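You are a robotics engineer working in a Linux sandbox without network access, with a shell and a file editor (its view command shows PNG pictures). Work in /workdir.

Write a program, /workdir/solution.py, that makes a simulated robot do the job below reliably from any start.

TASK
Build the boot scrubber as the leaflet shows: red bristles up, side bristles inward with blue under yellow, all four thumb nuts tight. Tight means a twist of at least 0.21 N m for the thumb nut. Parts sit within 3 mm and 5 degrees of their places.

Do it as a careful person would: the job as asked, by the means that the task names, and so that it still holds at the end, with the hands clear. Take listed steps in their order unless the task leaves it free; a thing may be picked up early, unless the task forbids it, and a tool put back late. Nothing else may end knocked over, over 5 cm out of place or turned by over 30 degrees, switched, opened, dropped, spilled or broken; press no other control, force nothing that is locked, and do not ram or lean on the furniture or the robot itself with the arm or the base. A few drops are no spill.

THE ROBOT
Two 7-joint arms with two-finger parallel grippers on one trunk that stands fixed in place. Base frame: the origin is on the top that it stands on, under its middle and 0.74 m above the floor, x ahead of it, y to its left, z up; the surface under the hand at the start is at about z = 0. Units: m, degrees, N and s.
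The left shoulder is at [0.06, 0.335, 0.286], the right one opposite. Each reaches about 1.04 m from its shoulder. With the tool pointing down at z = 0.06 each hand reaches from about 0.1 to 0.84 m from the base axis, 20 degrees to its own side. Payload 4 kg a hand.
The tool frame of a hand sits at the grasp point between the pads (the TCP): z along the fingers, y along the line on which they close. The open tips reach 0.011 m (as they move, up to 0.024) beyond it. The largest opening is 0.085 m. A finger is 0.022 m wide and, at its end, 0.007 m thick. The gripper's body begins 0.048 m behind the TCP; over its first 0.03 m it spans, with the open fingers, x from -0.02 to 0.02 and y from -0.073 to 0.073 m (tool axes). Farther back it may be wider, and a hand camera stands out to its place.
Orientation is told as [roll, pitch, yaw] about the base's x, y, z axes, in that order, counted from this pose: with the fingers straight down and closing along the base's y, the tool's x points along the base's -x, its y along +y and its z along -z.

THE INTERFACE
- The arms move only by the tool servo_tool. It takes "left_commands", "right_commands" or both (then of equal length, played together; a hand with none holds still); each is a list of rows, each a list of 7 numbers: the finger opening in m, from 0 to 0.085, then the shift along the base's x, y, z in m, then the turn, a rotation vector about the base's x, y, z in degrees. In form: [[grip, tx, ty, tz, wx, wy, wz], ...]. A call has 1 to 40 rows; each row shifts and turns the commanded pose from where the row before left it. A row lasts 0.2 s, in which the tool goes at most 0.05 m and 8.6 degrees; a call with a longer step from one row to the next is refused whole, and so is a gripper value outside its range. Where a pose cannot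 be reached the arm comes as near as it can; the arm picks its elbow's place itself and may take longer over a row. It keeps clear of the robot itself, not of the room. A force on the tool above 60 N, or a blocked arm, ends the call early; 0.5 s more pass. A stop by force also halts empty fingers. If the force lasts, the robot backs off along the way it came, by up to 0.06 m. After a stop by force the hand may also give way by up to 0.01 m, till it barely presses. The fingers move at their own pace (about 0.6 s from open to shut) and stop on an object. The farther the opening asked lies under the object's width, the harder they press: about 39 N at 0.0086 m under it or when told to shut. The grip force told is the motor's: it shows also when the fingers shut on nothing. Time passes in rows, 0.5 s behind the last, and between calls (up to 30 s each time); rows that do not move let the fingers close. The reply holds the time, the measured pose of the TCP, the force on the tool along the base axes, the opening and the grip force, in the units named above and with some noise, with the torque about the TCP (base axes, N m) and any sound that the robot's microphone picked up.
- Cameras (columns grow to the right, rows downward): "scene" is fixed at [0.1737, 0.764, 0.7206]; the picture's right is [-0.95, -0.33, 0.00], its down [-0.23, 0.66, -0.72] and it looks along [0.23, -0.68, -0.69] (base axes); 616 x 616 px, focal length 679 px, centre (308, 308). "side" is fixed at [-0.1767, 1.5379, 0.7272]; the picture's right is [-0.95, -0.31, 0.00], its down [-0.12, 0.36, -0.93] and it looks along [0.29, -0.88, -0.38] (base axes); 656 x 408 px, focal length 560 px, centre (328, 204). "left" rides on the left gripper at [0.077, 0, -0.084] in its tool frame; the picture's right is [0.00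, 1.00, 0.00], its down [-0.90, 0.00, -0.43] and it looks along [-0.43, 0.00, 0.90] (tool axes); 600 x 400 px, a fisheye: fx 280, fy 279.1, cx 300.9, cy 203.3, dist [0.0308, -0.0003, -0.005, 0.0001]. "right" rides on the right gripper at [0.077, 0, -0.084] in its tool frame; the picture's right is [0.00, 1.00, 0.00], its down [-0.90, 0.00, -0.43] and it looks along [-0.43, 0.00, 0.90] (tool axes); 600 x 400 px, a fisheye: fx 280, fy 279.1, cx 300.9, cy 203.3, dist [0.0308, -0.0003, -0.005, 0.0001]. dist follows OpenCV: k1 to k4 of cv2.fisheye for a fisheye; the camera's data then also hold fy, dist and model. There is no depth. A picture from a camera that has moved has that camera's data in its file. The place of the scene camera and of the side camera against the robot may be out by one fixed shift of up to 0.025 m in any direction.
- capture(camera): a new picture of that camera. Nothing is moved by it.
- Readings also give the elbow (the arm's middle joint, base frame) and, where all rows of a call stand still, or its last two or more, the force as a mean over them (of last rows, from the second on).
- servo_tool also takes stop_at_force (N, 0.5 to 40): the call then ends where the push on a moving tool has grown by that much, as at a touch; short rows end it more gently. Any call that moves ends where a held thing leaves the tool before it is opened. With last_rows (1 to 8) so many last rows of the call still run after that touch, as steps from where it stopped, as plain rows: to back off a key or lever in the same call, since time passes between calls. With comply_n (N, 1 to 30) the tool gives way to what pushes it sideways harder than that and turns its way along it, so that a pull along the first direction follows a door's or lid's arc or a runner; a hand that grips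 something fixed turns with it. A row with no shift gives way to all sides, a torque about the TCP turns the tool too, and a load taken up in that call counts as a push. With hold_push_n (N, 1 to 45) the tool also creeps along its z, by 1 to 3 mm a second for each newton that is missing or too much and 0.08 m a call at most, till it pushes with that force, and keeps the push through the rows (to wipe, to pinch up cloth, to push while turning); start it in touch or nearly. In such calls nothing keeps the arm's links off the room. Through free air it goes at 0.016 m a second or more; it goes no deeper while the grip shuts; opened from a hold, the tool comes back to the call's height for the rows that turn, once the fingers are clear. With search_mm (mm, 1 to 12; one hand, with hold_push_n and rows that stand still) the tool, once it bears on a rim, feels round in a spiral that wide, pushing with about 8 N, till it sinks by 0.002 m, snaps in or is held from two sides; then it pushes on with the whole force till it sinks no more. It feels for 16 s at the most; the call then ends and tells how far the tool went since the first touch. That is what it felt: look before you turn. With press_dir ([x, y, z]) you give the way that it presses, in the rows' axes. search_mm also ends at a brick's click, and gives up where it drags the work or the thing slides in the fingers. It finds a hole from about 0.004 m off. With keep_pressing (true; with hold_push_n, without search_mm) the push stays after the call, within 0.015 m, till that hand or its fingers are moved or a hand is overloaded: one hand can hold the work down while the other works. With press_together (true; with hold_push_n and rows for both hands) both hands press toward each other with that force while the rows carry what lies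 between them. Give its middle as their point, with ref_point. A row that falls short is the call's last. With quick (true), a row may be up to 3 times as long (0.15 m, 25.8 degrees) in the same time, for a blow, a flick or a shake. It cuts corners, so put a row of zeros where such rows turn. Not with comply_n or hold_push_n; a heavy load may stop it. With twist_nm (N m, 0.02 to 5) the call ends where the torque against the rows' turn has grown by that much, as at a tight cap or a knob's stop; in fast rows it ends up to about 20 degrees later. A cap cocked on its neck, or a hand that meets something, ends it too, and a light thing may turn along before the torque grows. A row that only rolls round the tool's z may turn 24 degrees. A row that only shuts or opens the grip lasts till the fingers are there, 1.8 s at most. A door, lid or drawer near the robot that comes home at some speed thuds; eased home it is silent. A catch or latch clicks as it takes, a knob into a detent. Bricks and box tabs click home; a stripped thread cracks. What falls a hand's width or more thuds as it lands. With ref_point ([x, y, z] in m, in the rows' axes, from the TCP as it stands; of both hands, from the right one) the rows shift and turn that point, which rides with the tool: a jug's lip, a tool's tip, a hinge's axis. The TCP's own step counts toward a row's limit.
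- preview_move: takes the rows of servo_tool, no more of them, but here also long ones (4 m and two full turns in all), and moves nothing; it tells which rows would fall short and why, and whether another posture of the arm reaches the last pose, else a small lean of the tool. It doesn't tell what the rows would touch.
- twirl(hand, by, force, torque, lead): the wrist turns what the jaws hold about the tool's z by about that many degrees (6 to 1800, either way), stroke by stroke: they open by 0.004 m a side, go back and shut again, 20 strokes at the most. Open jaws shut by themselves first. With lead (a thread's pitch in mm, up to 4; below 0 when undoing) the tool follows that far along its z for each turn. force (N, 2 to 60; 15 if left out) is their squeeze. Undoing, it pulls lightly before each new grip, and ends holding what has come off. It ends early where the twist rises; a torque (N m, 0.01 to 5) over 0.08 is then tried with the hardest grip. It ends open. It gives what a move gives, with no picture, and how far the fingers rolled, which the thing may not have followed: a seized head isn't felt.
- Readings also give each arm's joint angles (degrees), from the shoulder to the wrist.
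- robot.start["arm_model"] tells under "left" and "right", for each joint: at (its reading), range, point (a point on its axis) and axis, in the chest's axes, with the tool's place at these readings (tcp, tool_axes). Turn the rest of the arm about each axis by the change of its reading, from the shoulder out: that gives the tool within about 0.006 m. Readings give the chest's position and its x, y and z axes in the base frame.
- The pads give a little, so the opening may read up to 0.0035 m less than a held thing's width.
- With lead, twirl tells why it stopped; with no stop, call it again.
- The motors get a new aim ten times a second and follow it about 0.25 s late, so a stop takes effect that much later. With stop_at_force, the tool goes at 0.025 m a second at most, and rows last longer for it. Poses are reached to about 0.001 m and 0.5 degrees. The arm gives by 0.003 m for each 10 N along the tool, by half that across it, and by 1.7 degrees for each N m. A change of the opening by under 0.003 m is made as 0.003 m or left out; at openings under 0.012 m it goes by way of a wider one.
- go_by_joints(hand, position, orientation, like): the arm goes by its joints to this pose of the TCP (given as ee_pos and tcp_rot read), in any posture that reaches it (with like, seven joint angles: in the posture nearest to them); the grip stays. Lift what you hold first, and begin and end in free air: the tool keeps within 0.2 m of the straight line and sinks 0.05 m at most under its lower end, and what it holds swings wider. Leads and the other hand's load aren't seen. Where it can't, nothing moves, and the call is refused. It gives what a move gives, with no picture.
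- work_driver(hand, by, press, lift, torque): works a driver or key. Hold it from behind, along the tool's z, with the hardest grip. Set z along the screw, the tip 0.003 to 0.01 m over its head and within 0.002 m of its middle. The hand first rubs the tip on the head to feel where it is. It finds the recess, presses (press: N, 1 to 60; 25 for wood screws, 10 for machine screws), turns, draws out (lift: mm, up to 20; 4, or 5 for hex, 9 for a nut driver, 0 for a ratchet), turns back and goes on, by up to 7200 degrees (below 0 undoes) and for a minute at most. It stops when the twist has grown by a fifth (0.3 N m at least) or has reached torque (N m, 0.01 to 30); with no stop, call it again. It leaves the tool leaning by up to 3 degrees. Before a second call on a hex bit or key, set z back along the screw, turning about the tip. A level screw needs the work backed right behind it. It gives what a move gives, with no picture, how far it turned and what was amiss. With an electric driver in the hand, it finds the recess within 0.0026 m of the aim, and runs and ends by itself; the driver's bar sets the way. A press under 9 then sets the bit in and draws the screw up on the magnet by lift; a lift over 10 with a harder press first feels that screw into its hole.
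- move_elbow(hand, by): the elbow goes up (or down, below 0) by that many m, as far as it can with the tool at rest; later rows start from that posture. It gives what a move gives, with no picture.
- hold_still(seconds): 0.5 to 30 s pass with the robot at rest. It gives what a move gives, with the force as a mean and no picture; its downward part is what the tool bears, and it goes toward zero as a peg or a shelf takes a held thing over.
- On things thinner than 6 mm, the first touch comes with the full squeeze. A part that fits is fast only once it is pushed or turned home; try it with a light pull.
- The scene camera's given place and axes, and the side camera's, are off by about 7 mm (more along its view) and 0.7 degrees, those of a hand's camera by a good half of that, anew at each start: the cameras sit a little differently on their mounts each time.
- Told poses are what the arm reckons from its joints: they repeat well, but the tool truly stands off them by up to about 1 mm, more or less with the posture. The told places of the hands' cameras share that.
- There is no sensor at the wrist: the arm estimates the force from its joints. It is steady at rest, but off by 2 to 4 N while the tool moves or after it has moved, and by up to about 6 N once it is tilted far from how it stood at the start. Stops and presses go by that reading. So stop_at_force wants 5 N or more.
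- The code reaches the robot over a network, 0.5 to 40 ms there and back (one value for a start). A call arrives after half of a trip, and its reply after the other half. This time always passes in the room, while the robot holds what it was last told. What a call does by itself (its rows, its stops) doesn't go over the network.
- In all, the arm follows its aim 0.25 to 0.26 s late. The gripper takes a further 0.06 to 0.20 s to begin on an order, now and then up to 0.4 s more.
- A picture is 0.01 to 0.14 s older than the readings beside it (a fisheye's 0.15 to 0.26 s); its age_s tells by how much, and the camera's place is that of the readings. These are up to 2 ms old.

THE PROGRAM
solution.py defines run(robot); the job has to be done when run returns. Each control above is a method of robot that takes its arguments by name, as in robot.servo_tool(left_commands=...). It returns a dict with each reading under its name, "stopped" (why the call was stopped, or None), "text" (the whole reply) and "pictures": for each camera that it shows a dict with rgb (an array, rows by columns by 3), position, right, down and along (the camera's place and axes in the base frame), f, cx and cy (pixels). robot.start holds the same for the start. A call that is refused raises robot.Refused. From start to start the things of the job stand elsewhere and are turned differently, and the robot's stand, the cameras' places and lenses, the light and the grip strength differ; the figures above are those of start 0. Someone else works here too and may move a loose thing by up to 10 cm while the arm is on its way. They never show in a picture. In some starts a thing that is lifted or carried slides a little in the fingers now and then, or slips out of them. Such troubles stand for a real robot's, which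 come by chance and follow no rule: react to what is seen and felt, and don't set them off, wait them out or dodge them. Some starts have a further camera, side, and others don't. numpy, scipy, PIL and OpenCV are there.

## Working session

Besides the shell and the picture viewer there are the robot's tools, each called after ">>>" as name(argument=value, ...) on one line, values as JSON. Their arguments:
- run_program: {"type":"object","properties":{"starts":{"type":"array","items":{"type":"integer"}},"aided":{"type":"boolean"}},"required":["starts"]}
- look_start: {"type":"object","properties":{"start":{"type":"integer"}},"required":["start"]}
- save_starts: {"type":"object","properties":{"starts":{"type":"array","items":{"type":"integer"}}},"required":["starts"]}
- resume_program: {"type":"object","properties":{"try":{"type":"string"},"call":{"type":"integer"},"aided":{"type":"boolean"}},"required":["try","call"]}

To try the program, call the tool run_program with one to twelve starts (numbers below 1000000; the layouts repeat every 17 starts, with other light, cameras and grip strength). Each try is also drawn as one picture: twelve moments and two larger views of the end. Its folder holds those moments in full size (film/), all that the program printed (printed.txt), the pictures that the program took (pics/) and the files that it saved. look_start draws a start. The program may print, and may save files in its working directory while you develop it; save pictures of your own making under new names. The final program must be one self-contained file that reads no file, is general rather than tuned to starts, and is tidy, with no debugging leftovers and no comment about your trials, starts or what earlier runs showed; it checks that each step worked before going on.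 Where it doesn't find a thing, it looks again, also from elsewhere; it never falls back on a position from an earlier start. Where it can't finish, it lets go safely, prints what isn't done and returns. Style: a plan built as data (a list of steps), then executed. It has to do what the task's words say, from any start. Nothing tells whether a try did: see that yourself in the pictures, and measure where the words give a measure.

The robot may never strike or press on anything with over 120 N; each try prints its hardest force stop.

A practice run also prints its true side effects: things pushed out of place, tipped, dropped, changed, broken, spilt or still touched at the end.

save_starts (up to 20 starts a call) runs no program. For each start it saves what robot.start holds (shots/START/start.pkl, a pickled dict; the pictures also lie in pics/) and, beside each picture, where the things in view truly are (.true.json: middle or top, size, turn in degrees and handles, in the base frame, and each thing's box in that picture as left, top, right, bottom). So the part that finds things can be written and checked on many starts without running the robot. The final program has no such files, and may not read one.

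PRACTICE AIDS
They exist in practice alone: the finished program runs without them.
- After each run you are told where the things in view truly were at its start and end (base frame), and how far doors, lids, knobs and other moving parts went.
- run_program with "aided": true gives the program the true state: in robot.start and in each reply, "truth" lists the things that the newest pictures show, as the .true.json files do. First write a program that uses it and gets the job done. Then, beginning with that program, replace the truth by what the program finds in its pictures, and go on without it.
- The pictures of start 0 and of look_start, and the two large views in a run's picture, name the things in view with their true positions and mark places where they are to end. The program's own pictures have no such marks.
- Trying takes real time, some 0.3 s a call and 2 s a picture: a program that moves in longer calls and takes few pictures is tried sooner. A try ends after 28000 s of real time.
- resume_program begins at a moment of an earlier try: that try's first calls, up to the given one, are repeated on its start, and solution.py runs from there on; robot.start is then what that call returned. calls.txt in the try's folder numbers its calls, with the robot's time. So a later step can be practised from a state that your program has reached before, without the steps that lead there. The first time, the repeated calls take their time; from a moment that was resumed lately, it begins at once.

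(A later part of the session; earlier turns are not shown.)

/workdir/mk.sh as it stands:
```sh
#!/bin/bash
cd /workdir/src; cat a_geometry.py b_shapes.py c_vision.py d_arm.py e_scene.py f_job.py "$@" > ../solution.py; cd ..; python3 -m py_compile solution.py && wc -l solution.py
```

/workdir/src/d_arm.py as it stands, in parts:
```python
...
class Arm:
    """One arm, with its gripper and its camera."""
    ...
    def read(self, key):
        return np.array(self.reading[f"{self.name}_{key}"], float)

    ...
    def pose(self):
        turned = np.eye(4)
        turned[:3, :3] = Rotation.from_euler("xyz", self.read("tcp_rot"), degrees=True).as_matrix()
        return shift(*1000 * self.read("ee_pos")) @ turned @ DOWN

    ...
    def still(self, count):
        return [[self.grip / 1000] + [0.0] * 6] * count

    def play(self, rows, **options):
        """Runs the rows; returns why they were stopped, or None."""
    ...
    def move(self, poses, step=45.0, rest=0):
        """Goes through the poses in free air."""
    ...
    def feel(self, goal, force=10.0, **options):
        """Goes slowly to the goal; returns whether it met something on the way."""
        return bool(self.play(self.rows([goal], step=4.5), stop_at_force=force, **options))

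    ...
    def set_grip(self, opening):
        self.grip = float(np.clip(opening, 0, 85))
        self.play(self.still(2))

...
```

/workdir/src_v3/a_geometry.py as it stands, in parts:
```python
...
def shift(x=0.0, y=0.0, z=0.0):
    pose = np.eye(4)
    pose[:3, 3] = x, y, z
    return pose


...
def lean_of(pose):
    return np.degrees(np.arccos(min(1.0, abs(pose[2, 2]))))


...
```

>>> run_program(starts=[68,69,70,71,72,73,74,75,81,82,83,84], aided=true)

```text
start 68: the program ran to its end; ended at 649 s after 430 calls; force stops 0; side effects: none; picture: runs/016_start68/film.png
truly, at the start (base frame, m): boot scrubber base middle [0.302, 0.044, 0.071], turned -90.0 degrees; red bottom brush middle [0.411, 0.247, 0.02], turned -92.0 degrees; red bottom brush middle [0.429, -0.185, 0.02], turned -94.0 degrees; red bottom brush middle [0.5, 0.261, 0.02], turned -95.0 degrees; mud bar middle [0.487, -0.156, 0.022], turned -93.0 degrees; blue side brush middle [0.2, 0.216, 0.016], turned -87.0 degrees; yellow side brush middle [0.277, 0.313, 0.016], turned -88.0 degrees; clamp rail middle [0.214, 0.387, 0.006], turned -85.0 degrees; blue side brush middle [0.287, -0.136, 0.016], turned 82.0 degrees; yellow side brush middle [0.272, -0.228, 0.016], turned 92.0 degrees; clamp rail middle [0.252, -0.332, 0.006], turned -85.0 degrees; thumb nut middle [0.347, 0.231, 0.008], turned -129.0 degrees; thumb nut middle [0.453, 0.406, 0.008], turned -86.0 degrees; thumb nut middle [0.412, -0.279, 0.008], turned -76.0 degrees; thumb nut middle [0.548, -0.248, 0.008], turned -89.0 degrees; leaflet middle [0.626, 0.107, 0.14], turned -90.0 degrees
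truly, at the end (base frame, m): boot scrubber base middle [0.302, 0.044, 0.071], turned -90.0 degrees; red bottom brush middle [0.255, 0.044, 0.031], turned -90.0 degrees; red bottom brush middle [0.324, 0.045, 0.031], turned -90.0 degrees; red bottom brush middle [0.395, 0.044, 0.031], turned 90.0 degrees; mud bar middle [0.194, 0.045, 0.033], turned -91.0 degrees; blue side brush middle [0.2, 0.216, 0.016], turned -87.0 degrees; yellow side brush middle [0.277, 0.313, 0.016], turned -88.0 degrees; clamp rail middle [0.214, 0.387, 0.006], turned -85.0 degrees; blue side brush middle [0.287, -0.136, 0.016], turned 82.0 degrees; yellow side brush middle [0.272, -0.228, 0.016], turned 92.0 degrees; clamp rail middle [0.252, -0.332, 0.006], turned -85.0 degrees; thumb nut middle [0.347, 0.231, 0.008], turned -129.0 degrees; thumb nut middle [0.453, 0.406, 0.008], turned -86.0 degrees; thumb nut middle [0.412, -0.279, 0.008], turned -76.0 degrees; thumb nut middle [0.548, -0.248, 0.008], turned -89.0 degrees; leaflet middle [0.626, 0.107, 0.14], turned -90.0 degrees

start 69: the program ran to its end; ended at 1093 s after 507 calls; force stops 0; side effects: sc sole2 was dropped, not set down; sc scraper was dropped, not set down; sc sole0 was dropped, not set down; picture: runs/016_start69/film.png
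truly, at the start (base frame, m): boot scrubber base middle [0.336, 0.007, 0.071], turned -88.0 degrees; red bottom brush middle [0.433, 0.201, 0.02], turned -99.0 degrees; red bottom brush middle [0.443, -0.213, 0.02], turned -91.0 degrees; red bottom brush middle [0.499, 0.214, 0.02], turned -93.0 degrees; mud bar middle [0.496, -0.226, 0.022], turned -96.0 degrees; blue side brush middle [0.288, 0.182, 0.016], turned -90.0 degrees; yellow side brush middle [0.238, 0.263, 0.016], turned -86.0 degrees; clamp rail middle [0.259, 0.353, 0.006], turned -93.0 degrees; blue side brush middle [0.256, -0.179, 0.016], turned 80.0 degrees; yellow side brush middle [0.235, -0.285, 0.016], turned 87.0 degrees; clamp rail middle [0.255, -0.377, 0.006], turned -93.0 degrees; thumb nut middle [0.379, 0.288, 0.008], turned -80.0 degrees; thumb nut middle [0.552, 0.327, 0.008], turned -99.0 degrees; thumb nut middle [0.399, -0.306, 0.008], turned -114.0 degrees; thumb nut middle [0.512, -0.345, 0.008], turned -119.0 degrees; leaflet middle [0.625, 0.048, 0.14], turned -91.0 degrees
truly, at the end (base frame, m): boot scrubber base middle [0.336, 0.007, 0.071], turned -88.0 degrees; red bottom brush middle [0.429, 0.011, 0.031], turned 92.0 degrees; red bottom brush middle [0.289, 0.006, 0.031], turned -88.0 degrees; red bottom brush middle [0.359, 0.008, 0.031], turned -88.0 degrees; mud bar middle [0.228, 0.003, 0.033], turned -88.0 degrees; blue side brush middle [0.288, 0.182, 0.016], turned -90.0 degrees; yellow side brush middle [0.238, 0.263, 0.016], turned -86.0 degrees; clamp rail middle [0.259, 0.353, 0.006], turned -93.0 degrees; blue side brush middle [0.256, -0.179, 0.016], turned 80.0 degrees; yellow side brush middle [0.235, -0.285, 0.016], turned 87.0 degrees; clamp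 rail middle [0.255, -0.377, 0.006], turned -93.0 degrees; thumb nut middle [0.379, 0.288, 0.008], turned -80.0 degrees; thumb nut middle [0.552, 0.327, 0.008], turned -99.0 degrees; thumb nut middle [0.399, -0.306, 0.008], turned -114.0 degrees; thumb nut middle [0.512, -0.345, 0.008], turned -119.0 degrees

start 70: the program ran to its end; ended at 580 s after 338 calls; force stops 0; side effects: none; picture: runs/016_start70/film.png
truly, at the start (base frame, m): boot scrubber base middle [0.314, 0.051, 0.071], turned -93.0 degrees; red bottom brush middle [0.376, 0.27, 0.02], turned -97.0 degrees; red bottom brush middle [0.36, -0.174, 0.02], turned -81.0 degrees; red bottom brush middle [0.449, 0.25, 0.02], turned -91.0 degrees; mud bar middle [0.428, -0.148, 0.022], turned -85.0 degrees; blue side brush middle [0.209, 0.229, 0.016], turned -93.0 degrees; yellow side brush middle [0.242, 0.32, 0.016], turned -87.0 degrees; clamp rail middle [0.174, 0.418, 0.006], turned -101.0 degrees; blue side brush middle [0.223, -0.12, 0.016], turned 89.0 degrees; yellow side brush middle [0.186, -0.201, 0.016], turned 92.0 degrees; clamp rail middle [0.244, -0.299, 0.006], turned -84.0 degrees; thumb nut middle [0.317, 0.413, 0.008], turned -113.0 degrees; thumb nut middle [0.473, 0.363, 0.008], turned -90.0 degrees; thumb nut middle [0.381, -0.282, 0.008], turned -73.0 degrees; thumb nut middle [0.497, -0.253, 0.008], turned -86.0 degrees; leaflet middle [0.569, -0.007, 0.14], turned -90.0 degrees
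truly, at the end (base frame, m): boot scrubber base middle [0.314, 0.051, 0.071], turned -93.0 degrees; red bottom brush middle [0.337, 0.05, 0.031], turned -93.0 degrees; red bottom brush middle [0.267, 0.054, 0.031], turned -93.0 degrees; red bottom brush middle [0.407, 0.046, 0.031], turned -93.0 degrees; mud bar middle [0.206, 0.057, 0.033], turned -93.0 degrees; blue side brush middle [0.209, 0.229, 0.016], turned -93.0 degrees; yellow side brush middle [0.242, 0.32, 0.016], turned -87.0 degrees; clamp rail middle [0.174, 0.418, 0.006], turned -101.0 degrees; blue side brush middle [0.223, -0.12, 0.016], turned 89.0 degrees; yellow side brush middle [0.186, -0.201, 0.016], turned 92.0 degrees; clamp rail middle [0.244, -0.299, 0.006], turned -84.0 degrees; thumb nut middle [0.317, 0.413, 0.008], turned -113.0 degrees; thumb nut middle [0.473, 0.363, 0.008], turned -90.0 degrees; thumb nut middle [0.381, -0.282, 0.008], turned -73.0 degrees; thumb nut middle [0.497, -0.253, 0.008], turned -86.0 degrees

start 71: the program ran to its end; ended at 1100 s after 576 calls; force stops 0; side effects: none; picture: runs/016_start71/film.png
truly, at the start (base frame, m): boot scrubber base middle [0.333, 0.003, 0.071], turned -91.0 degrees; red bottom brush middle [0.416, 0.205, 0.02], turned -77.0 degrees; red bottom brush middle [0.427, -0.189, 0.02], turned -96.0 degrees; red bottom brush middle [0.49, 0.2, 0.02], turned -89.0 degrees; mud bar middle [0.494, -0.201, 0.022], turned -96.0 degrees; blue side brush middle [0.252, 0.176, 0.016], turned -84.0 degrees; yellow side brush middle [0.273, 0.285, 0.016], turned -82.0 degrees; clamp rail middle [0.378, 0.374, 0.006], turned -93.0 degrees; blue side brush middle [0.269, -0.187, 0.016], turned 85.0 degrees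; yellow side brush middle [0.269, -0.278, 0.016], turned 95.0 degrees; clamp rail middle [0.225, -0.348, 0.006], turned -87.0 degrees; thumb nut middle [0.402, 0.291, 0.008], turned -90.0 degrees; thumb nut middle [0.545, 0.3, 0.008], turned -77.0 degrees; thumb nut middle [0.406, -0.34, 0.008], turned -121.0 degrees; thumb nut middle [0.551, -0.316, 0.008], turned -72.0 degrees; leaflet middle [0.624, -0.036, 0.14], turned -91.0 degrees
truly, at the end (base frame, m): boot scrubber base middle [0.333, 0.003, 0.071], turned -91.0 degrees; red bottom brush middle [0.426, 0.001, 0.031], turned -91.0 degrees; red bottom brush middle [0.286, 0.003, 0.031], turned -90.0 degrees; red bottom brush middle [0.356, 0.002, 0.031], turned -91.0 degrees; mud bar middle [0.437, -0.153, 0.008], turned -180.0 degrees; blue side brush middle [0.252, 0.176, 0.016], turned -84.0 degrees; yellow side brush middle [0.273, 0.285, 0.016], turned -82.0 degrees; clamp rail middle [0.378, 0.374, 0.006], turned -93.0 degrees; blue side brush middle [0.263, -0.198, 0.016], turned 82.0 degrees; yellow side brush middle [0.269, -0.278, 0.016], turned 95.0 degrees; clamp rail middle [0.225, -0.348, 0.006], turned -87.0 degrees; thumb nut middle [0.402, 0.291, 0.008], turned -90.0 degrees; thumb nut middle [0.545, 0.3, 0.008], turned -77.0 degrees; thumb nut middle [0.406, -0.34, 0.008], turned -121.0 degrees; thumb nut middle [0.551, -0.316, 0.008], turned -72.0 degrees

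start 72: the program ran to its end; ended at 555 s after 307 calls; force stops 0; side effects: none; picture: runs/016_start72/film.png
truly, at the start (base frame, m): boot scrubber base middle [0.304, 0.051, 0.071], turned -85.0 degrees; red bottom brush middle [0.389, 0.254, 0.02], turned -92.0 degrees; red bottom brush middle [0.375, -0.16, 0.02], turned -90.0 degrees; red bottom brush middle [0.447, 0.25, 0.02], turned -90.0 degrees; mud bar middle [0.433, -0.161, 0.022], turned -90.0 degrees; blue side brush middle [0.172, 0.232, 0.016], turned -94.0 degrees; yellow side brush middle [0.235, 0.318, 0.016], turned -86.0 degrees; clamp rail middle [0.197, 0.395, 0.006], turned -84.0 degrees; blue side brush middle [0.182, -0.138, 0.016], turned 94.0 degrees; yellow side brush middle [0.239, -0.231, 0.016], turned 85.0 degrees; clamp rail middle [0.302, -0.322, 0.006], turned -91.0 degrees; thumb nut middle [0.38, 0.371, 0.008], turned -57.0 degrees; thumb nut middle [0.5, 0.36, 0.008], turned -116.0 degrees; thumb nut middle [0.382, -0.246, 0.008], turned -95.0 degrees; thumb nut middle [0.564, -0.225, 0.008], turned -67.0 degrees; leaflet middle [0.574, 0.042, 0.14], turned -92.0 degrees
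truly, at the end (base frame, m): boot scrubber base middle [0.304, 0.051, 0.071], turned -85.0 degrees; red bottom brush middle [0.327, 0.053, 0.031], turned -85.0 degrees; red bottom brush middle [0.397, 0.059, 0.031], turned -85.0 degrees; red bottom brush middle [0.257, 0.047, 0.031], turned -85.0 degrees; mud bar middle [0.196, 0.043, 0.033], turned 95.0 degrees; blue side brush middle [0.172, 0.232, 0.016], turned -94.0 degrees; yellow side brush middle [0.235, 0.318, 0.016], turned -86.0 degrees; clamp rail middle [0.197, 0.395, 0.006], turned -84.0 degrees; blue side brush middle [0.182, -0.138, 0.016], turned 94.0 degrees; yellow side brush middle [0.239, -0.231, 0.016], turned 85.0 degrees; clamp rail middle [0.302, -0.322, 0.006], turned -91.0 degrees; thumb nut middle [0.38, 0.371, 0.008], turned -57.0 degrees; thumb nut middle [0.5, 0.36, 0.008], turned -116.0 degrees; thumb nut middle [0.382, -0.246, 0.008], turned -95.0 degrees; thumb nut middle [0.564, -0.225, 0.008], turned -67.0 degrees

start 73: the program ran to its end; ended at 871 s after 472 calls; force stops 0; side effects: none; picture: runs/016_start73/film.png
truly, at the start (base frame, m): boot scrubber base middle [0.315, 0.044, 0.071], turned -94.0 degrees; red bottom brush middle [0.424, 0.244, 0.02], turned -88.0 degrees; red bottom brush middle [0.413, -0.177, 0.02], turned -95.0 degrees; red bottom brush middle [0.504, 0.232, 0.02], turned -86.0 degrees; mud bar middle [0.499, -0.179, 0.022], turned -85.0 degrees; blue side brush middle [0.282, 0.219, 0.016], turned -93.0 degrees; yellow side brush middle [0.227, 0.3, 0.016], turned -97.0 degrees; clamp rail middle [0.272, 0.383, 0.006], turned -79.0 degrees; blue side brush middle [0.236, -0.148, 0.016], turned 90.0 degrees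; yellow side brush middle [0.241, -0.246, 0.016], turned 88.0 degrees; clamp rail middle [0.242, -0.32, 0.006], turned -85.0 degrees; thumb nut middle [0.401, 0.355, 0.008], turned -91.0 degrees; thumb nut middle [0.569, 0.365, 0.008], turned -123.0 degrees; thumb nut middle [0.394, -0.322, 0.008], turned -69.0 degrees; thumb nut middle [0.483, -0.277, 0.008], turned -61.0 degrees; leaflet middle [0.627, 0.051, 0.14], turned -90.0 degrees
truly, at the end (base frame, m): boot scrubber base middle [0.315, 0.044, 0.071], turned -94.0 degrees; red bottom brush middle [0.407, 0.037, 0.031], turned -94.0 degrees; red bottom brush middle [0.338, 0.042, 0.031], turned -94.0 degrees; red bottom brush middle [0.267, 0.048, 0.031], turned -94.0 degrees; mud bar middle [0.207, 0.051, 0.033], turned -94.0 degrees; blue side brush middle [0.282, 0.219, 0.016], turned -93.0 degrees; yellow side brush middle [0.227, 0.3, 0.016], turned -97.0 degrees; clamp rail middle [0.272, 0.383, 0.006], turned -79.0 degrees; blue side brush middle [0.236, -0.148, 0.016], turned 90.0 degrees; yellow side brush middle [0.241, -0.246, 0.016], turned 88.0 degrees; clamp rail middle [0.242, -0.32, 0.006], turned -85.0 degrees; thumb nut middle [0.401, 0.355, 0.008], turned -91.0 degrees; thumb nut middle [0.569, 0.365, 0.008], turned -123.0 degrees; thumb nut middle [0.394, -0.322, 0.008], turned -69.0 degrees; thumb nut middle [0.483, -0.277, 0.008], turned -61.0 degrees

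start 74: the program ran to its end; ended at 377 s after 271 calls; force stops 0; side effects: none; picture: runs/016_start74/film.png
truly, at the start (base frame, m): boot scrubber base middle [0.294, 0.044, 0.071], turned -97.0 degrees; red bottom brush middle [0.381, 0.275, 0.02], turned -88.0 degrees; red bottom brush middle [0.375, -0.16, 0.02], turned -90.0 degrees; red bottom brush middle [0.441, 0.266, 0.02], turned -89.0 degrees; mud bar middle [0.432, -0.167, 0.022], turned -85.0 degrees; blue side brush middle [0.215, 0.227, 0.016], turned -89.0 degrees; yellow side brush middle [0.226, 0.315, 0.016], turned -81.0 degrees; clamp rail middle [0.223, 0.424, 0.006], turned -66.0 degrees; blue side brush middle [0.242, -0.146, 0.016], turned 92.0 degrees; yellow side brush middle [0.203, -0.239, 0.016], turned 86.0 degrees; clamp rail middle [0.232, -0.332, 0.006], turned -101.0 degrees; thumb nut middle [0.37, 0.367, 0.008], turned -67.0 degrees; thumb nut middle [0.505, 0.325, 0.008], turned -80.0 degrees; thumb nut middle [0.354, -0.262, 0.008], turned -103.0 degrees; thumb nut middle [0.414, -0.274, 0.008], turned -87.0 degrees; leaflet middle [0.572, 0.003, 0.14], turned -91.0 degrees
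truly, at the end (base frame, m): boot scrubber base middle [0.294, 0.044, 0.071], turned -97.0 degrees; red bottom brush middle [0.316, 0.041, 0.031], turned -97.0 degrees; red bottom brush middle [0.387, 0.033, 0.031], turned -97.0 degrees; red bottom brush middle [0.247, 0.05, 0.031], turned -97.0 degrees; mud bar middle [0.187, 0.058, 0.033], turned -97.0 degrees; blue side brush middle [0.215, 0.227, 0.016], turned -89.0 degrees; yellow side brush middle [0.226, 0.315, 0.016], turned -81.0 degrees; clamp rail middle [0.223, 0.424, 0.006], turned -66.0 degrees; blue side brush middle [0.242, -0.146, 0.016], turned 92.0 degrees; yellow side brush middle [0.203, -0.239, 0.016], turned 86.0 degrees; clamp rail middle [0.232, -0.332, 0.006], turned -101.0 degrees; thumb nut middle [0.37, 0.367, 0.008], turned -67.0 degrees; thumb nut middle [0.505, 0.325, 0.008], turned -80.0 degrees; thumb nut middle [0.354, -0.262, 0.008], turned -103.0 degrees; thumb nut middle [0.414, -0.274, 0.008], turned -87.0 degrees

start 75: the program ran to its end; ended at 603 s after 365 calls; force stops 0; side effects: none; picture: runs/016_start75/film.png
truly, at the start (base frame, m): boot scrubber base middle [0.27, 0.046, 0.071], turned -83.0 degrees; red bottom brush middle [0.387, 0.251, 0.02], turned -86.0 degrees; red bottom brush middle [0.396, -0.164, 0.02], turned -91.0 degrees; red bottom brush middle [0.454, 0.264, 0.02], turned -87.0 degrees; mud bar middle [0.449, -0.18, 0.022], turned -84.0 degrees; blue side brush middle [0.234, 0.231, 0.016], turned -86.0 degrees; yellow side brush middle [0.243, 0.327, 0.016], turned -91.0 degrees; clamp rail middle [0.211, 0.42, 0.006], turned -112.0 degrees; blue side brush middle [0.23, -0.134, 0.016], turned 90.0 degrees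; yellow side brush middle [0.235, -0.233, 0.016], turned 96.0 degrees; clamp rail middle [0.336, -0.338, 0.006], turned -90.0 degrees; thumb nut middle [0.381, 0.365, 0.008], turned -102.0 degrees; thumb nut middle [0.443, 0.404, 0.008], turned -115.0 degrees; thumb nut middle [0.365, -0.254, 0.008], turned -77.0 degrees; thumb nut middle [0.505, -0.239, 0.008], turned -85.0 degrees; leaflet middle [0.574, 0.045, 0.14], turned -90.0 degrees
truly, at the end (base frame, m): boot scrubber base middle [0.27, 0.046, 0.071], turned -83.0 degrees; red bottom brush middle [0.362, 0.058, 0.031], turned -84.0 degrees; red bottom brush middle [0.223, 0.041, 0.031], turned -83.0 degrees; red bottom brush middle [0.293, 0.049, 0.031], turned -83.0 degrees; mud bar middle [0.163, 0.034, 0.033], turned -83.0 degrees; blue side brush middle [0.234, 0.231, 0.016], turned -86.0 degrees; yellow side brush middle [0.243, 0.327, 0.016], turned -91.0 degrees; clamp rail middle [0.211, 0.42, 0.006], turned -112.0 degrees; blue side brush middle [0.23, -0.134, 0.016], turned 90.0 degrees; yellow side brush middle [0.235, -0.233, 0.016], turned 96.0 degrees; clamp rail middle [0.336, -0.338, 0.006], turned -90.0 degrees; thumb nut middle [0.381, 0.365, 0.008], turned -102.0 degrees; thumb nut middle [0.443, 0.404, 0.008], turned -115.0 degrees; thumb nut middle [0.365, -0.254, 0.008], turned -77.0 degrees; thumb nut middle [0.505, -0.239, 0.008], turned -85.0 degrees

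start 81: the program ran to its end; ended at 643 s after 364 calls; force stops 0; side effects: sc sole0 was dropped, not set down; sc scraper was dropped, not set down; sc sole1 was dropped, not set down; picture: runs/016_start81/film.png
truly, at the start (base frame, m): boot scrubber base middle [0.276, 0.044, 0.071], turned -86.0 degrees; red bottom brush middle [0.356, 0.277, 0.02], turned -91.0 degrees; red bottom brush middle [0.371, -0.183, 0.02], turned -88.0 degrees; red bottom brush middle [0.442, 0.267, 0.02], turned -77.0 degrees; mud bar middle [0.456, -0.141, 0.022], turned -87.0 degrees; blue side brush middle [0.183, 0.226, 0.016], turned -96.0 degrees; yellow side brush middle [0.218, 0.311, 0.016], turned -88.0 degrees; clamp rail middle [0.22, 0.404, 0.006], turned -107.0 degrees; blue side brush middle [0.226, -0.137, 0.016], turned 89.0 degrees; yellow side brush middle [0.215, -0.218, 0.016], turned 97.0 degrees; clamp rail middle [0.209, -0.294, 0.006], turned -85.0 degrees; thumb nut middle [0.351, 0.401, 0.008], turned -63.0 degrees; thumb nut middle [0.504, 0.369, 0.008], turned -95.0 degrees; thumb nut middle [0.34, -0.318, 0.008], turned -103.0 degrees; thumb nut middle [0.506, -0.262, 0.008], turned -76.0 degrees; leaflet middle [0.574, 0.045, 0.14], turned -90.0 degrees
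truly, at the end (base frame, m): boot scrubber base middle [0.276, 0.044, 0.071], turned -86.0 degrees; red bottom brush middle [0.299, 0.046, 0.031], turned -85.0 degrees; red bottom brush middle [0.23, 0.041, 0.031], turned -86.0 degrees; red bottom brush middle [0.369, 0.051, 0.031], turned -85.0 degrees; mud bar middle [0.168, 0.036, 0.033], turned -86.0 degrees; blue side brush middle [0.183, 0.226, 0.016], turned -96.0 degrees; yellow side brush middle [0.218, 0.311, 0.016], turned -88.0 degrees; clamp rail middle [0.22, 0.404, 0.006], turned -107.0 degrees; blue side brush middle [0.226, -0.137, 0.016], turned 89.0 degrees; yellow side brush middle [0.215, -0.218, 0.016], turned 97.0 degrees; clamp rail middle [0.209, -0.294, 0.006], turned -85.0 degrees; thumb nut middle [0.351, 0.401, 0.008], turned -63.0 degrees; thumb nut middle [0.504, 0.369, 0.008], turned -95.0 degrees; thumb nut middle [0.34, -0.318, 0.008], turned -103.0 degrees; thumb nut middle [0.506, -0.262, 0.008], turned -76.0 degrees

start 82: the program ran to its end; ended at 663 s after 368 calls; force stops 0; side effects: none; picture: runs/016_start82/film.png
truly, at the start (base frame, m): boot scrubber base middle [0.327, 0.058, 0.071], turned -89.0 degrees; red bottom brush middle [0.367, 0.25, 0.02], turned -89.0 degrees; red bottom brush middle [0.386, -0.167, 0.02], turned -88.0 degrees; red bottom brush middle [0.432, 0.256, 0.02], turned -82.0 degrees; mud bar middle [0.44, -0.147, 0.022], turned -85.0 degrees; blue side brush middle [0.24, 0.233, 0.016], turned -91.0 degrees; yellow side brush middle [0.228, 0.316, 0.016], turned -96.0 degrees; clamp rail middle [0.216, 0.391, 0.006], turned -86.0 degrees; blue side brush middle [0.18, -0.126, 0.016], turned 100.0 degrees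; yellow side brush middle [0.23, -0.217, 0.016], turned 90.0 degrees; clamp rail middle [0.224, -0.28, 0.006], turned -86.0 degrees; thumb nut middle [0.382, 0.377, 0.008], turned -114.0 degrees; thumb nut middle [0.453, 0.379, 0.008], turned -68.0 degrees; thumb nut middle [0.374, -0.3, 0.008], turned -68.0 degrees; thumb nut middle [0.442, -0.283, 0.008], turned -97.0 degrees; leaflet middle [0.574, 0.045, 0.14], turned -90.0 degrees
truly, at the end (base frame, m): boot scrubber base middle [0.327, 0.058, 0.071], turned -89.0 degrees; red bottom brush middle [0.28, 0.057, 0.031], turned -88.0 degrees; red bottom brush middle [0.35, 0.059, 0.031], turned -89.0 degrees; red bottom brush middle [0.42, 0.06, 0.031], turned 92.0 degrees; mud bar middle [0.219, 0.056, 0.033], turned 92.0 degrees; blue side brush middle [0.24, 0.233, 0.016], turned -91.0 degrees; yellow side brush middle [0.228, 0.316, 0.016], turned -96.0 degrees; clamp rail middle [0.216, 0.391, 0.006], turned -86.0 degrees; blue side brush middle [0.18, -0.126, 0.016], turned 100.0 degrees; yellow side brush middle [0.23, -0.217, 0.016], turned 90.0 degrees; clamp rail middle [0.224, -0.28, 0.006], turned -86.0 degrees; thumb nut middle [0.382, 0.377, 0.008], turned -114.0 degrees; thumb nut middle [0.453, 0.379, 0.008], turned -68.0 degrees; thumb nut middle [0.374, -0.3, 0.008], turned -68.0 degrees; thumb nut middle [0.442, -0.283, 0.008], turned -97.0 degrees

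start 83: the program ran to its end; ended at 460 s after 309 calls; force stops 0; side effects: none; picture: runs/016_start83/film.png
truly, at the start (base frame, m): boot scrubber base middle [0.337, 0.038, 0.071], turned -87.0 degrees; red bottom brush middle [0.432, 0.255, 0.02], turned -78.0 degrees; red bottom brush middle [0.432, -0.188, 0.02], turned -86.0 degrees; red bottom brush middle [0.501, 0.26, 0.02], turned -87.0 degrees; mud bar middle [0.503, -0.18, 0.022], turned -96.0 degrees; blue side brush middle [0.239, 0.224, 0.016], turned -98.0 degrees; yellow side brush middle [0.224, 0.323, 0.016], turned -92.0 degrees; clamp rail middle [0.24, 0.413, 0.006], turned -85.0 degrees; blue side brush middle [0.282, -0.143, 0.016], turned 92.0 degrees; yellow side brush middle [0.24, -0.226, 0.016], turned 92.0 degrees; clamp rail middle [0.311, -0.32, 0.006], turned -87.0 degrees; thumb nut middle [0.431, 0.36, 0.008], turned -104.0 degrees; thumb nut middle [0.553, 0.354, 0.008], turned -56.0 degrees; thumb nut middle [0.42, -0.27, 0.008], turned -90.0 degrees; thumb nut middle [0.604, -0.237, 0.008], turned -55.0 degrees; leaflet middle [0.624, 0.045, 0.14], turned -90.0 degrees
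truly, at the end (base frame, m): boot scrubber base middle [0.337, 0.038, 0.071], turned -87.0 degrees; red bottom brush middle [0.43, 0.043, 0.031], turned -87.0 degrees; red bottom brush middle [0.291, 0.035, 0.031], turned -86.0 degrees; red bottom brush middle [0.36, 0.039, 0.031], turned -87.0 degrees; mud bar middle [0.229, 0.033, 0.033], turned -87.0 degrees; blue side brush middle [0.239, 0.224, 0.016], turned -98.0 degrees; yellow side brush middle [0.224, 0.323, 0.016], turned -92.0 degrees; clamp rail middle [0.24, 0.413, 0.006], turned -85.0 degrees; blue side brush middle [0.282, -0.143, 0.016], turned 92.0 degrees; yellow side brush middle [0.24, -0.226, 0.016], turned 92.0 degrees; clamp rail middle [0.311, -0.32, 0.006], turned -87.0 degrees; thumb nut middle [0.431, 0.36, 0.008], turned -104.0 degrees; thumb nut middle [0.553, 0.354, 0.008], turned -56.0 degrees; thumb nut middle [0.42, -0.27, 0.008], turned -90.0 degrees; thumb nut middle [0.604, -0.237, 0.008], turned -55.0 degrees

start 84: the program ran to its end; ended at 1186 s after 610 calls; force stops 0; side effects: none; picture: runs/016_start84/film.png
truly, at the start (base frame, m): boot scrubber base middle [0.332, 0.044, 0.071], turned -91.0 degrees; red bottom brush middle [0.434, 0.238, 0.02], turned -95.0 degrees; red bottom brush middle [0.425, -0.184, 0.02], turned -90.0 degrees; red bottom brush middle [0.501, 0.277, 0.02], turned -84.0 degrees; mud bar middle [0.506, -0.125, 0.022], turned -92.0 degrees; blue side brush middle [0.266, 0.23, 0.016], turned -93.0 degrees; yellow side brush middle [0.295, 0.343, 0.016], turned -91.0 degrees; clamp rail middle [0.338, 0.418, 0.006], turned -85.0 degrees; blue side brush middle [0.265, -0.139, 0.016], turned 87.0 degrees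; yellow side brush middle [0.274, -0.22, 0.016], turned 88.0 degrees; clamp rail middle [0.28, -0.312, 0.006], turned -74.0 degrees; thumb nut middle [0.423, 0.326, 0.008], turned -94.0 degrees; thumb nut middle [0.572, 0.315, 0.008], turned -66.0 degrees; thumb nut middle [0.428, -0.296, 0.008], turned -97.0 degrees; thumb nut middle [0.584, -0.211, 0.008], turned -116.0 degrees; leaflet middle [0.628, 0.06, 0.14], turned -90.0 degrees
truly, at the end (base frame, m): boot scrubber base middle [0.332, 0.044, 0.071], turned -91.0 degrees; red bottom brush middle [0.425, 0.043, 0.031], turned 90.0 degrees; red bottom brush middle [0.285, 0.044, 0.031], turned -91.0 degrees; red bottom brush middle [0.356, 0.044, 0.031], turned -91.0 degrees; mud bar middle [0.472, -0.195, 0.008], turned -179.0 degrees; blue side brush middle [0.266, 0.23, 0.016], turned -93.0 degrees; yellow side brush middle [0.295, 0.343, 0.016], turned -91.0 degrees; clamp rail middle [0.338, 0.418, 0.006], turned -85.0 degrees; blue side brush middle [0.264, -0.141, 0.016], turned 85.0 degrees; yellow side brush middle [0.274, -0.22, 0.016], turned 88.0 degrees; clamp rail middle [0.28, -0.312, 0.006], turned -74.0 degrees; thumb nut middle [0.423, 0.326, 0.008], turned -94.0 degrees; thumb nut middle [0.572, 0.315, 0.008], turned -66.0 degrees; thumb nut middle [0.428, -0.296, 0.008], turned -97.0 degrees; thumb nut middle [0.584, -0.211, 0.008], turned -116.0 degrees
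```

```bash
cd /workdir; python3 dev/dsum.py runs/016_start* | cut -c1-400; for s in 71 84 69; do echo == $s; sed -n '/STEP fit the mud bar/,$p' runs/016_start$s/log.txt | cut -c1-210 | grep -v "refit\|^fit" | head -22; done
```

```text
== runs/016_start68
OK   red brush 1, brist 72. D | v17-19 ['[487 56 38] m0.95 err [-0.4 -0.6 -1.5] tilt 180/180'] T [([0.487, 0.057, 0.02], -65.0, 180)]
OK   red brush 2, brist 113 D laid | v27-29 ['[330 30 39] m0.79 err [ 0.1 -0.7 -20.1] tilt 180/0'] T [([0.33, 0.031, 0.04], -91.0, 0)]
OK   red brush 3, brist 143 blocked D laid | v41-43 ['[502 128 38] m0.93 '] T []
OK   the mud bar        169 D | v61-63 ['[ 433 -119 2] m0.73 err [-0.4 0.2 2.4] tilt 3/0'] T [([0.433, -0.118, 0.022], -108.0, 0)]
== runs/016_start69
OK   red brush 1, brist 132 D | v17-19 ['[443 35 21] m0.73 err [1.4 0.4 0.4] tilt 7/0'] T [([0.444, 0.035, 0.04], 94.0, 0)]
OK   red brush 2, brist 74. D | v27-29 ['[348 8 18] m0.92 err [0 0.5 1.8] tilt 17/18'] T [([0.353, 0.008, 0.035], -87.0, 18)]
OK   red brush 3, brist 103 D laid | v37-39 ['[288 -61 44] m0.70 err [-0.5 -0.4 -0.6] tilt 104/100'] T [([0.301, -0.047, 0.04], -42.0, 100)]
FAIL the mud bar        119 D moved | v52-54 [] T [([0.228, 0.003, 0.033], -88.0, 0)]
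== runs/016_start70
OK   red brush 3, brist 120 D | v27-29 ['[ 351 -154 0] m0.84 err [-0.8 -0.1 -0.5] tilt 0/0'] T [([0.352, -0.154, 0.02], -82.0, 0)]
OK   the mud bar        200 D | v37-39 [] T [([0.343, -0.085, 0.028], -83.0, 7)]
== runs/016_start71
OK   red brush 3, brist 124 moved D | v27-29 ['[ 444 -258 0] m0.92 err [ 1.3 -0.5 -0.5] tilt 0/0'] T [([0.443, -0.258, 0.02], -98.0, 0)]
FAIL the mud bar        201 D laid laid laid laid laid PULL laid laid | v42-44 ['[ 295 -117 19] m0.62 err [-0.7 -0.7 0.4] tilt 71/71'] T [([0.304, -0.135, 0.026], 24.0, 71)]
== runs/016_start72
OK   the mud bar        201 D | v32-34 [] T [([0.386, -0.106, 0.026], -90.0, 5)]
== runs/016_start73
OK   red brush 1, brist 155 D | v17-19 ['[409 54 18] m0.78 err [0.2 0.4 1.8] tilt 6/6'] T [([0.409, 0.052, 0.036], -95.0, 6)]
OK   red brush 2, brist 115 D | v27-29 ['[337 43 21] m0.81 err [-0.8 0 0.9] tilt 2/0'] T [([0.337, 0.043, 0.04], -87.0, 0)]
OK   red brush 3, brist 103 D laid laid | v37-39 ['[243 75 58] m0.88 err [ 0.5 0.1 -1.2] tilt 178/180'] T [([0.243, 0.075, 0.04], -93.0, 180)]
OK   the mud bar        199 D | v57-59 [] T [([0.431, -0.134, 0.026], -98.0, 4)]
== runs/016_start74
OK   red brush 2, brist 124 D | v22-24 ['[359 276 0] m0.87 err [-0.7 0.7 -0.3] tilt 0/0'] T [([0.36, 0.275, 0.02], -91.0, 0)]
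OK   the mud bar        165 D | v37-39 ['[ 431 -168 0] m0.70 err [0.8 0.5 0.2] tilt 0/0'] T [([0.43, -0.168, 0.022], -86.0, 0)]
== runs/016_start75
OK   red brush 2, brist 155 moved D | v22-24 ['[385 267 0] m0.76 err [-0.7 -0.2 -0.4] tilt 0/0'] T [([0.386, 0.267, 0.02], -88.0, 0)]
OK   the mud bar        199 D laid laid | v42-44 ['[325 -57 23] m0.73 err [ 0.1 -0.3 2 ] tilt 104/104'] T [([0.31, -0.072, 0.016], -44.0, 104)]
== runs/016_start81
OK   red brush 2, brist 115 D | v22-24 ['[299 46 14] m0.76 err [-0.1 -1.5 2.2] tilt 4/0'] T [([0.299, 0.046, 0.031], -85.0, 0)]
OK   red brush 3, brist 155 D blocked noclose | v32-34 ['[250 10 21] m0.86 err [-0.4 -0.3 0.5] tilt 1/0'] T [([0.25, 0.01, 0.04], -88.0, 0)]
OK   the mud bar        78. D | v51-53 [] T [([0.169, 0.03, 0.038], -85.0, 5)]
== runs/016_start82
OK   red brush 2, brist 143 blocked D | v21-23 ['[ 343 -120 3] m0.89 err [0.1 0.7 2 ] tilt 4/0'] T [([0.341, -0.121, 0.02], -85.0, 0)]
OK   the mud bar        199 D | v41-43 [] T [([0.4, -0.106, 0.026], -86.0, 5)]
== runs/016_start83
OK   red brush 2, brist 195 D laid | v22-24 ['[436 200 27] m0.81 err [-0.6 0.5 -0.7] tilt 98/97'] T [([0.421, 0.188, 0.025], -53.0, 97)]
OK   the mud bar        200 D | v42-44 ['[ 473 -154 0] m0.64 err [ 0.6 -0.1 0 ] tilt 0/0'] T [([0.472, -0.154, 0.022], -95.0, 0)]
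== runs/016_start84
OK   red brush 1, brist 195 D | v17-19 ['[442 222 0] m0.88 err [-1.1 0.1 -0.3] tilt 0/0'] T [([0.443, 0.222, 0.02], -150.0, 0)]
OK   red brush 3, brist 134 D | v32-34 ['[ 426 -185 -0] m0.89 err [-0.1 -0.6 -0.5] tilt 0/0'] T [([0.426, -0.184, 0.02], -88.0, 0)]
FAIL the mud bar        201 D laid laid laid laid PULL laid blocked nolift | v42-44 [] T [([0.431, -0.173, 0.008], 75.0, 104)]
== 71
[699 44 t292.0] STEP fit the mud bar
[699 44 t292.0]   move right [ 496. -201.    0.] yaw 85 rest (0, 0, 0) grasp [ 0.  0. 39.] lean 0/0 op 30 goal [225.   4.  11.] eff 0.7 0.3 room 20.0 6.2
[733 44 t309.4]     DROP mud bar row 4/17 [ 397.  -126.7  201. ]
[816 83 t323.6]   recognise mud bar T v42-44 ['[ 295. -117.   19.] m0.62 err [-0.7 -0.7  0.4] tilt 71/71'] TRUE [([0.304, -0.135, 0.026], 24.0, 71)]
[821 88 t323.6]   move right [ 295. -117.   19.] yaw 34 rest (102, 0, 0) grasp [27. 31.  3.] lean 22/63 op 22 goal [ 440. -224.   20.] eff 2.5 8.7 room 5.4 20.0
[913 88 t379.2]     feel hit [ 0.2 -0.4  5.5] F [0.1 1.6 1.7] w 7.9  
[1088 123 t398.0]   recognise mud bar T v47-49 ['[ 426. -209.   12.] m0.65 err [-5.   5.3 -0.1] tilt 102/104'] TRUE [([0.417, -0.198, 0.008], -139.0, 104)]
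[1097 125 t398.0]   move right [ 426. -209.   12.] yaw 42 rest (102, 0, 0) grasp [ 0. 29.  3.] lean 12/62 op 30 goal [ 436. -190.   18.] eff 1.3 6.4 room 20.0 11.8
[1153 126 t450.6]     feel hit [-0.2  0.5  6.1] F [-0.8  2.2 -0.6] w 7.9  
[1314 174 t470.5]   recognise mud bar T v52-54 [] TRUE [([0.436, -0.155, 0.008], 179.0, 104)]
[1557 216 t513.8]   recognise mud bar T v55-57 [] TRUE [([0.436, -0.155, 0.008], 179.0, 104)]
[1735 254 t562.8]   recognise mud bar T v58-60 [] TRUE [([0.436, -0.155, 0.008], 179.0, 104)]
[1826 283 t604.1]   recognise mud bar T v61-63 [] TRUE [([0.436, -0.155, 0.008], 179.0, 104)]
[1968 323 t649.5]   recognise mud bar T v64-66 ['[ 435. -173.   13.] m0.62 err [-0.9  4.   6. ] tilt 87/104'] TRUE [([0.436, -0.155, 0.008], 179.0, 104)]
[1972 325 t649.5]   move right [ 435. -173.   13.] yaw 173 rest (102, 0, 0) grasp [-12.  29.   3.] lean 3/62 op 30 goal [ 436. -190.   18.] eff 0.5 6.4 room 20.0 16.2
[2027 325 t701.4]     feel hit [-0.7  0.2  6.4] F [0.4 2.9 0. ] w 7.9  
[2091 363 t720.8]   recognise mud bar T v69-71 [] TRUE [([0.436, -0.148, 0.008], 180.0, 104)]
[2178 397 t762.9]   recognise mud bar T v72-74 ['[ 438. -166.   13.] m0.73 err [2.5 3.5 0.2] tilt 102/104'] TRUE [([0.436, -0.148, 0.008], 180.0, 104)]
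[2180 399 t762.9]   move right [ 438. -166.   13.] yaw -1 rest (102, 0, 0) grasp [-1. 30.  3.] lean 14/62 op 30 goal [ 436. -190.   19.] eff 1.7 6.4 room 11.4 17.7
[2242 399 t816.6]     feel hit [ 0.7 -0.2  5.2] F [0.1 2.5 0.7] w 7.9  
[2310 437 t835.9]   recognise mud bar T v77-79 ['[ 436. -173.   15.] m0.71 err [ 0.2 -0.9  1.3] tilt 105/104'] TRUE [([0.436, -0.151, 0.008], -180.0, 104)]
[2313 440 t835.9]   move right [ 436. -173.   15.] yaw 5 rest (102, 0, 0) grasp [-24.  29.   3.] lean 15/62 op 30 goal [ 436. -190.   18.] eff 1.9 6.4 room 20.0 20.0
== 84
[733 46 t312.8] STEP fit the mud bar
[733 46 t312.8]   move right [ 506. -126.    0.] yaw 88 rest (0, 0, 0) grasp [ 0.  0. 39.] lean 0/0 op 30 goal [224.  44.  12.] eff 0.6 0.2 room 20.0 6.2
[769 46 t327.4]     SOUND heard thud
[769 46 t331.0]     DROP mud bar row 10/17 [249.5  28.7 201.2]
[958 82 t345.6]   recognise mud bar T v42-44 [] TRUE [([0.431, -0.173, 0.008], 75.0, 104)]
[1149 124 t386.1]   recognise mud bar T v45-47 [] TRUE [([0.431, -0.173, 0.008], 75.0, 104)]
[1266 164 t434.3]   recognise mud bar T v48-50 [] TRUE [([0.431, -0.173, 0.008], 75.0, 104)]
[1476 199 t476.8]   recognise mud bar T v51-53 [] TRUE [([0.431, -0.173, 0.008], 75.0, 104)]
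[1652 239 t522.7]   recognise mud bar T v54-56 ['[ 412. -169.   15.] m0.66 err [ 2.4 -0.9  2.9] tilt 102/104'] TRUE [([0.431, -0.173, 0.008], 75.0, 104)]
[1658 241 t522.7]   move right [ 412. -169.   15.] yaw -89 rest (102, 0, 0) grasp [ 0. 29.  3.] lean 12/62 op 30 goal [ 472. -226.   18.] eff 2.5 6.4 room 20.0 9.3
[1746 241 t581.4]     feel hit [ 0.8 -0.   5.7] F [-0.8  3.9  0.4] w 8.2  
[1845 270 t600.4]   recognise mud bar T v59-61 ['[ 473. -205.   13.] m0.74 err [-0.4 -0.2  0.5] tilt 102/104'] TRUE [([0.472, -0.183, 0.008], -178.0, 104)]
[1849 272 t600.4]   move right [ 473. -205.   13.] yaw 3 rest (102, 0, 0) grasp [-12.  29.   3.] lean 12/62 op 30 goal [ 472. -226.   18.] eff 1.4 6.4 room 20.0 20.0
[1892 272 t652.9]     feel hit [-0.2  0.6  5.7] F [-0.1  4.7  0.5] w 8.2  
[1941 296 t672.0]   recognise mud bar T v64-66 ['[ 473. -209.   13.] m0.73 err [ 0.3 -0.2  0.5] tilt 102/104'] TRUE [([0.473, -0.187, 0.008], 180.0, 104)]
[1942 298 t672.0]   move right [ 473. -209.   13.] yaw -1 rest (102, 0, 0) grasp [-1. 30.  3.] lean 14/62 op 30 goal [ 472. -226.   19.] eff 1.8 6.6 room 20.0 14.5
[1989 298 t718.8]     feel hit [ 0.2 -0.3  5.6] F [0.6 4.2 2.1] w 8.2  
[2041 321 t737.9]   recognise mud bar T v69-71 [] TRUE [([0.471, -0.189, 0.008], -180.0, 104)]
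[2117 353 t775.2]   recognise mud bar T v72-74 [] TRUE [([0.471, -0.189, 0.008], -180.0, 104)]
[2206 392 t822.5]   recognise mud bar T v75-77 [] TRUE [([0.471, -0.189, 0.008], -180.0, 104)]
[2274 420 t865.6]   recognise mud bar T v78-80 [] TRUE [([0.471, -0.189, 0.008], -180.0, 104)]
[2350 451 t910.1]   recognise mud bar T v81-83 ['[ 470. -211.   13.] m0.80 err [-0.6 -0.4  0.3] tilt 102/104'] TRUE [([0.471, -0.189, 0.008], -180.0, 104)]
== 69
[1351 179 t486.5] STEP fit the mud bar
[1351 179 t486.5]   move right [ 496. -227.    1.] yaw 84 rest (0, 0, 0) grasp [ 0.  0. 39.] lean 0/0 op 30 goal [228.   4.  11.] eff 0.7 0.3 room 20.0 6.2
[1387 180 t506.5]     SOUND heard thud
[1387 180 t510.9]     DROP mud bar row 14/18 [227.9   4.3 119.6]
[1564 214 t526.0]   recognise mud bar T v52-54 [] TRUE [([0.228, 0.003, 0.033], -88.0, 0)]
[1732 252 t566.7]   recognise mud bar T v55-57 [] TRUE [([0.228, 0.003, 0.033], -88.0, 0)]
[1850 290 t615.5]   recognise mud bar T v58-60 [] TRUE [([0.228, 0.003, 0.033], -88.0, 0)]
[1970 325 t658.1]   recognise mud bar T v61-63 [] TRUE [([0.228, 0.003, 0.033], -88.0, 0)]
[2051 359 t704.1]   recognise mud bar T v64-66 [] TRUE [([0.228, 0.003, 0.033], -88.0, 0)]
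[2132 397 t745.6]   recognise mud bar T v67-69 ['[223.  -6.  21.] m0.64 err [ 0.7 -6.7  9.4] tilt 16/0'] TRUE [([0.228, 0.003, 0.033], -88.0, 0)]
[2133 398 t745.6]   move right [223.  -6.  21.] yaw 92 rest (0, 0, 0) grasp [24.  0. 39.] lean 16/0 op 30 goal [228.   4.  11.] eff 2.0 0.3 room 9.6 6.2
[2221 428 t795.3]   recognise mud bar T v71-73 [] TRUE [([0.228, 0.003, 0.033], -88.0, 0)]
[2296 462 t835.6]   recognise mud bar T v74-76 [] TRUE [([0.228, 0.003, 0.033], -88.0, 0)]
[2374 495 t883.1]   recognise mud bar T v77-79 [] TRUE [([0.228, 0.003, 0.033], -88.0, 0)]
[2451 527 t926.8]   recognise mud bar T v80-82 [] TRUE [([0.228, 0.003, 0.033], -88.0, 0)]
[2552 564 t974.4]   recognise mud bar T v83-85 [] TRUE [([0.228, 0.003, 0.033], -88.0, 0)]
[2647 608 t1015.9]   recognise mud bar T v86-88 [] TRUE [([0.228, 0.003, 0.033], -88.0, 0)]
[2728 638 t1057.2]   recognise mud bar T v89-91 [] TRUE [([0.228, 0.003, 0.033], -88.0, 0)]
GAVE UP fit the mud bar time
[2753 639 t1088.9] STEP take the hands away
The boot scrubber is built.
[2756 639 t1092.7] END
```

```bash
cd /workdir; head -3 runs/016_start84/calls.txt; awk '{print}' runs/016_start84/calls.txt | grep -n "" | sed -n '/ 57[0-9]\.\| 58[0-9]\./p' | cut -c1-200; grep "drag\|pull" runs/016_start{71,84}/log.txt | cut -c1-200; sed -n '/STEP fit the mud bar/,$p' runs/016_start75/log.txt | cut -c1-210 | grep -v "refit\|^fit" | head -22
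```

```text
1 2.3 s move_elbow
2 3.1 s move_elbow
3 3.1 s preview_move
337:337 575.0 s servo_tool
338:338 578.9 s move_elbow
339:339 581.4 s servo_tool
340:340 582.5 s servo_tool
341:341 583.6 s servo_tool
342:342 584.7 s servo_tool
343:343 585.4 s servo_tool
344:344 585.5 s preview_move
runs/016_start71/log.txt:[2452 490 t908.5]   pull mud bar [ 436. -169.   13.] ('right', array([  5., -30.]), 'lean 0')
runs/016_start71/log.txt:[2492 490 t947.5]     drag None [(array([ 440.9, -195.7,   39. ]), [-0.7, -0.2, -1.9])]
runs/016_start71/log.txt:fit the mud bar: the mud bar had to be pulled into the open
runs/016_start84/log.txt:[2476 491 t980.4]   pull mud bar [ 474. -209.   14.] ('right', array([-19.,  -7.]), 'lean 0')
runs/016_start84/log.txt:[2523 491 t1019.9]     drag None [(array([ 458.5, -212.3,   48. ]), [4.2, 2.3, 10.0])]
runs/016_start84/log.txt:fit the mud bar: the mud bar had to be pulled into the open
[919 116 t348.2] STEP fit the mud bar
[919 116 t348.2]   move right [ 449. -180.    0.] yaw 95 rest (0, 0, 0) grasp [ 0.  0. 39.] lean 0/0 op 30 goal [163.  33.  10.] eff 0.7 0.2 room 20.0 6.2
[947 117 t363.3]     SOUND heard thud
[947 117 t366.5]     DROP mud bar row 8/18 [258.2 -38.2 199. ]
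[1150 166 t381.2]   recognise mud bar T v42-44 ['[325. -57.  23.] m0.73 err [ 0.1 -0.3  2. ] tilt 104/104'] TRUE [([0.31, -0.072, 0.016], -44.0, 104)]
[1165 170 t381.2]   move right [325. -57.  23.] yaw 139 rest (102, 0, 0) grasp [-25.  30.   3.] lean 15/62 op 30 goal [ 400. -118.   19.] eff 2.3 6.3 room 9.6 20.0
[1250 170 t438.3]     feel hit [-0.2  0.3  5.3] F [-1.6 -1.3 -2. ] w 8.1  
[1466 214 t458.2]   recognise mud bar T v47-49 ['[ 401. -105.   15.] m0.71 err [-0.4  0.5  1.7] tilt 92/92'] TRUE [([0.401, -0.084, 0.012], -180.0, 92)]
[1477 216 t458.2]   move right [ 401. -105.   15.] yaw 61 rest (102, 0, 0) grasp [ 0. 29.  3.] lean 5/62 op 30 goal [ 400. -118.   18.] eff 0.9 6.3 room 14.7 7.4
[1545 216 t511.1]     feel hit [0.2 0.4 6.3] F [ 0.6 -1.  -2.4] w 0.0  
[1696 261 t532.1]   recognise mud bar T v52-54 ['[401. -99.   0.] m0.74 err [-0.2  0.5  0.4] tilt 0/0'] TRUE [([0.401, -0.099, 0.022], 178.0, 0)]
[1697 261 t532.1]   move right [401. -99.   0.] yaw -2 rest (0, 0, 0) grasp [-12.   0.  39.] lean 0/0 op 30 goal [163.  33.  10.] eff 0.4 0.2 room 18.8 6.2
[1765 261 t581.2]     inhand v57 m 0.93 [-0.   0.1  0.2] [ 0.4  0.2 -0.5] err [ 0.1 -0.3  0.7] tilt 0/0
[1774 261 t585.1]     inhand v58 m 0.91 [-0.1  0.7  0.1] [ 0.5  0.2 -0.7] err [ 0.2 -1.   1.2] tilt 1/0
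[1782 261 t589.7]     feel hit [-0.2  0.5  5.2] F [0.8 0.5 0.9] w 5.9  
[1790 261 t595.3]     feel hit [-0.3 -0.1  5. ] F [ 0.2 -0.5  0.9] w 0.0  
[1792 261 t597.2]     press -0.0
[1794 262 t598.0]   joined mud bar [0.2 0.5] err [-0.4 -1.2 -0.8] tilt 0/0
[1794 262 t598.0] STEP take the hands away
The boot scrubber is built.
[1800 262 t603.0] END
```

```bash
cd /workdir; cat > src/x_bar.py <<'EOF'

import sys
np.set_printoptions(precision=1, suppress=True, linewidth=200)
def run(robot):
    arm = Arm(robot, 'right'); arm.grip = 0; n = [0]
    def say(tag):
        arm.play(arm.still(1))
        o = robot.capture(camera='right'); n[0] += 1
        T = [(t['centre'], t['yaw'], t['tilt']) for t in o.get('truth', []) if 'bar' in t['name']]
        print(tag, arm.pose[:3, 3], f'lean {lean_of(arm.pose):.0f} w {arm.width:.1f}', arm.read('ft_force'), T)
    say('start'); print(arm.pose[:3, :3] * 10)
    arm.move([shift(z=10) @ arm.pose]); say('up10')
    for k in range(3):
        print(arm.feel(shift(z=-4) @ arm.pose, force=7)); say('down4')
    arm.set_grip(12); say('open12')
    arm.set_grip(18); say('open18')
    for k in range(3):
        arm.move([arm.pose @ shift(z=-4)]); say('back4')
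EOF
./mk.sh x_bar.py
```

```text
1547 solution.py
```

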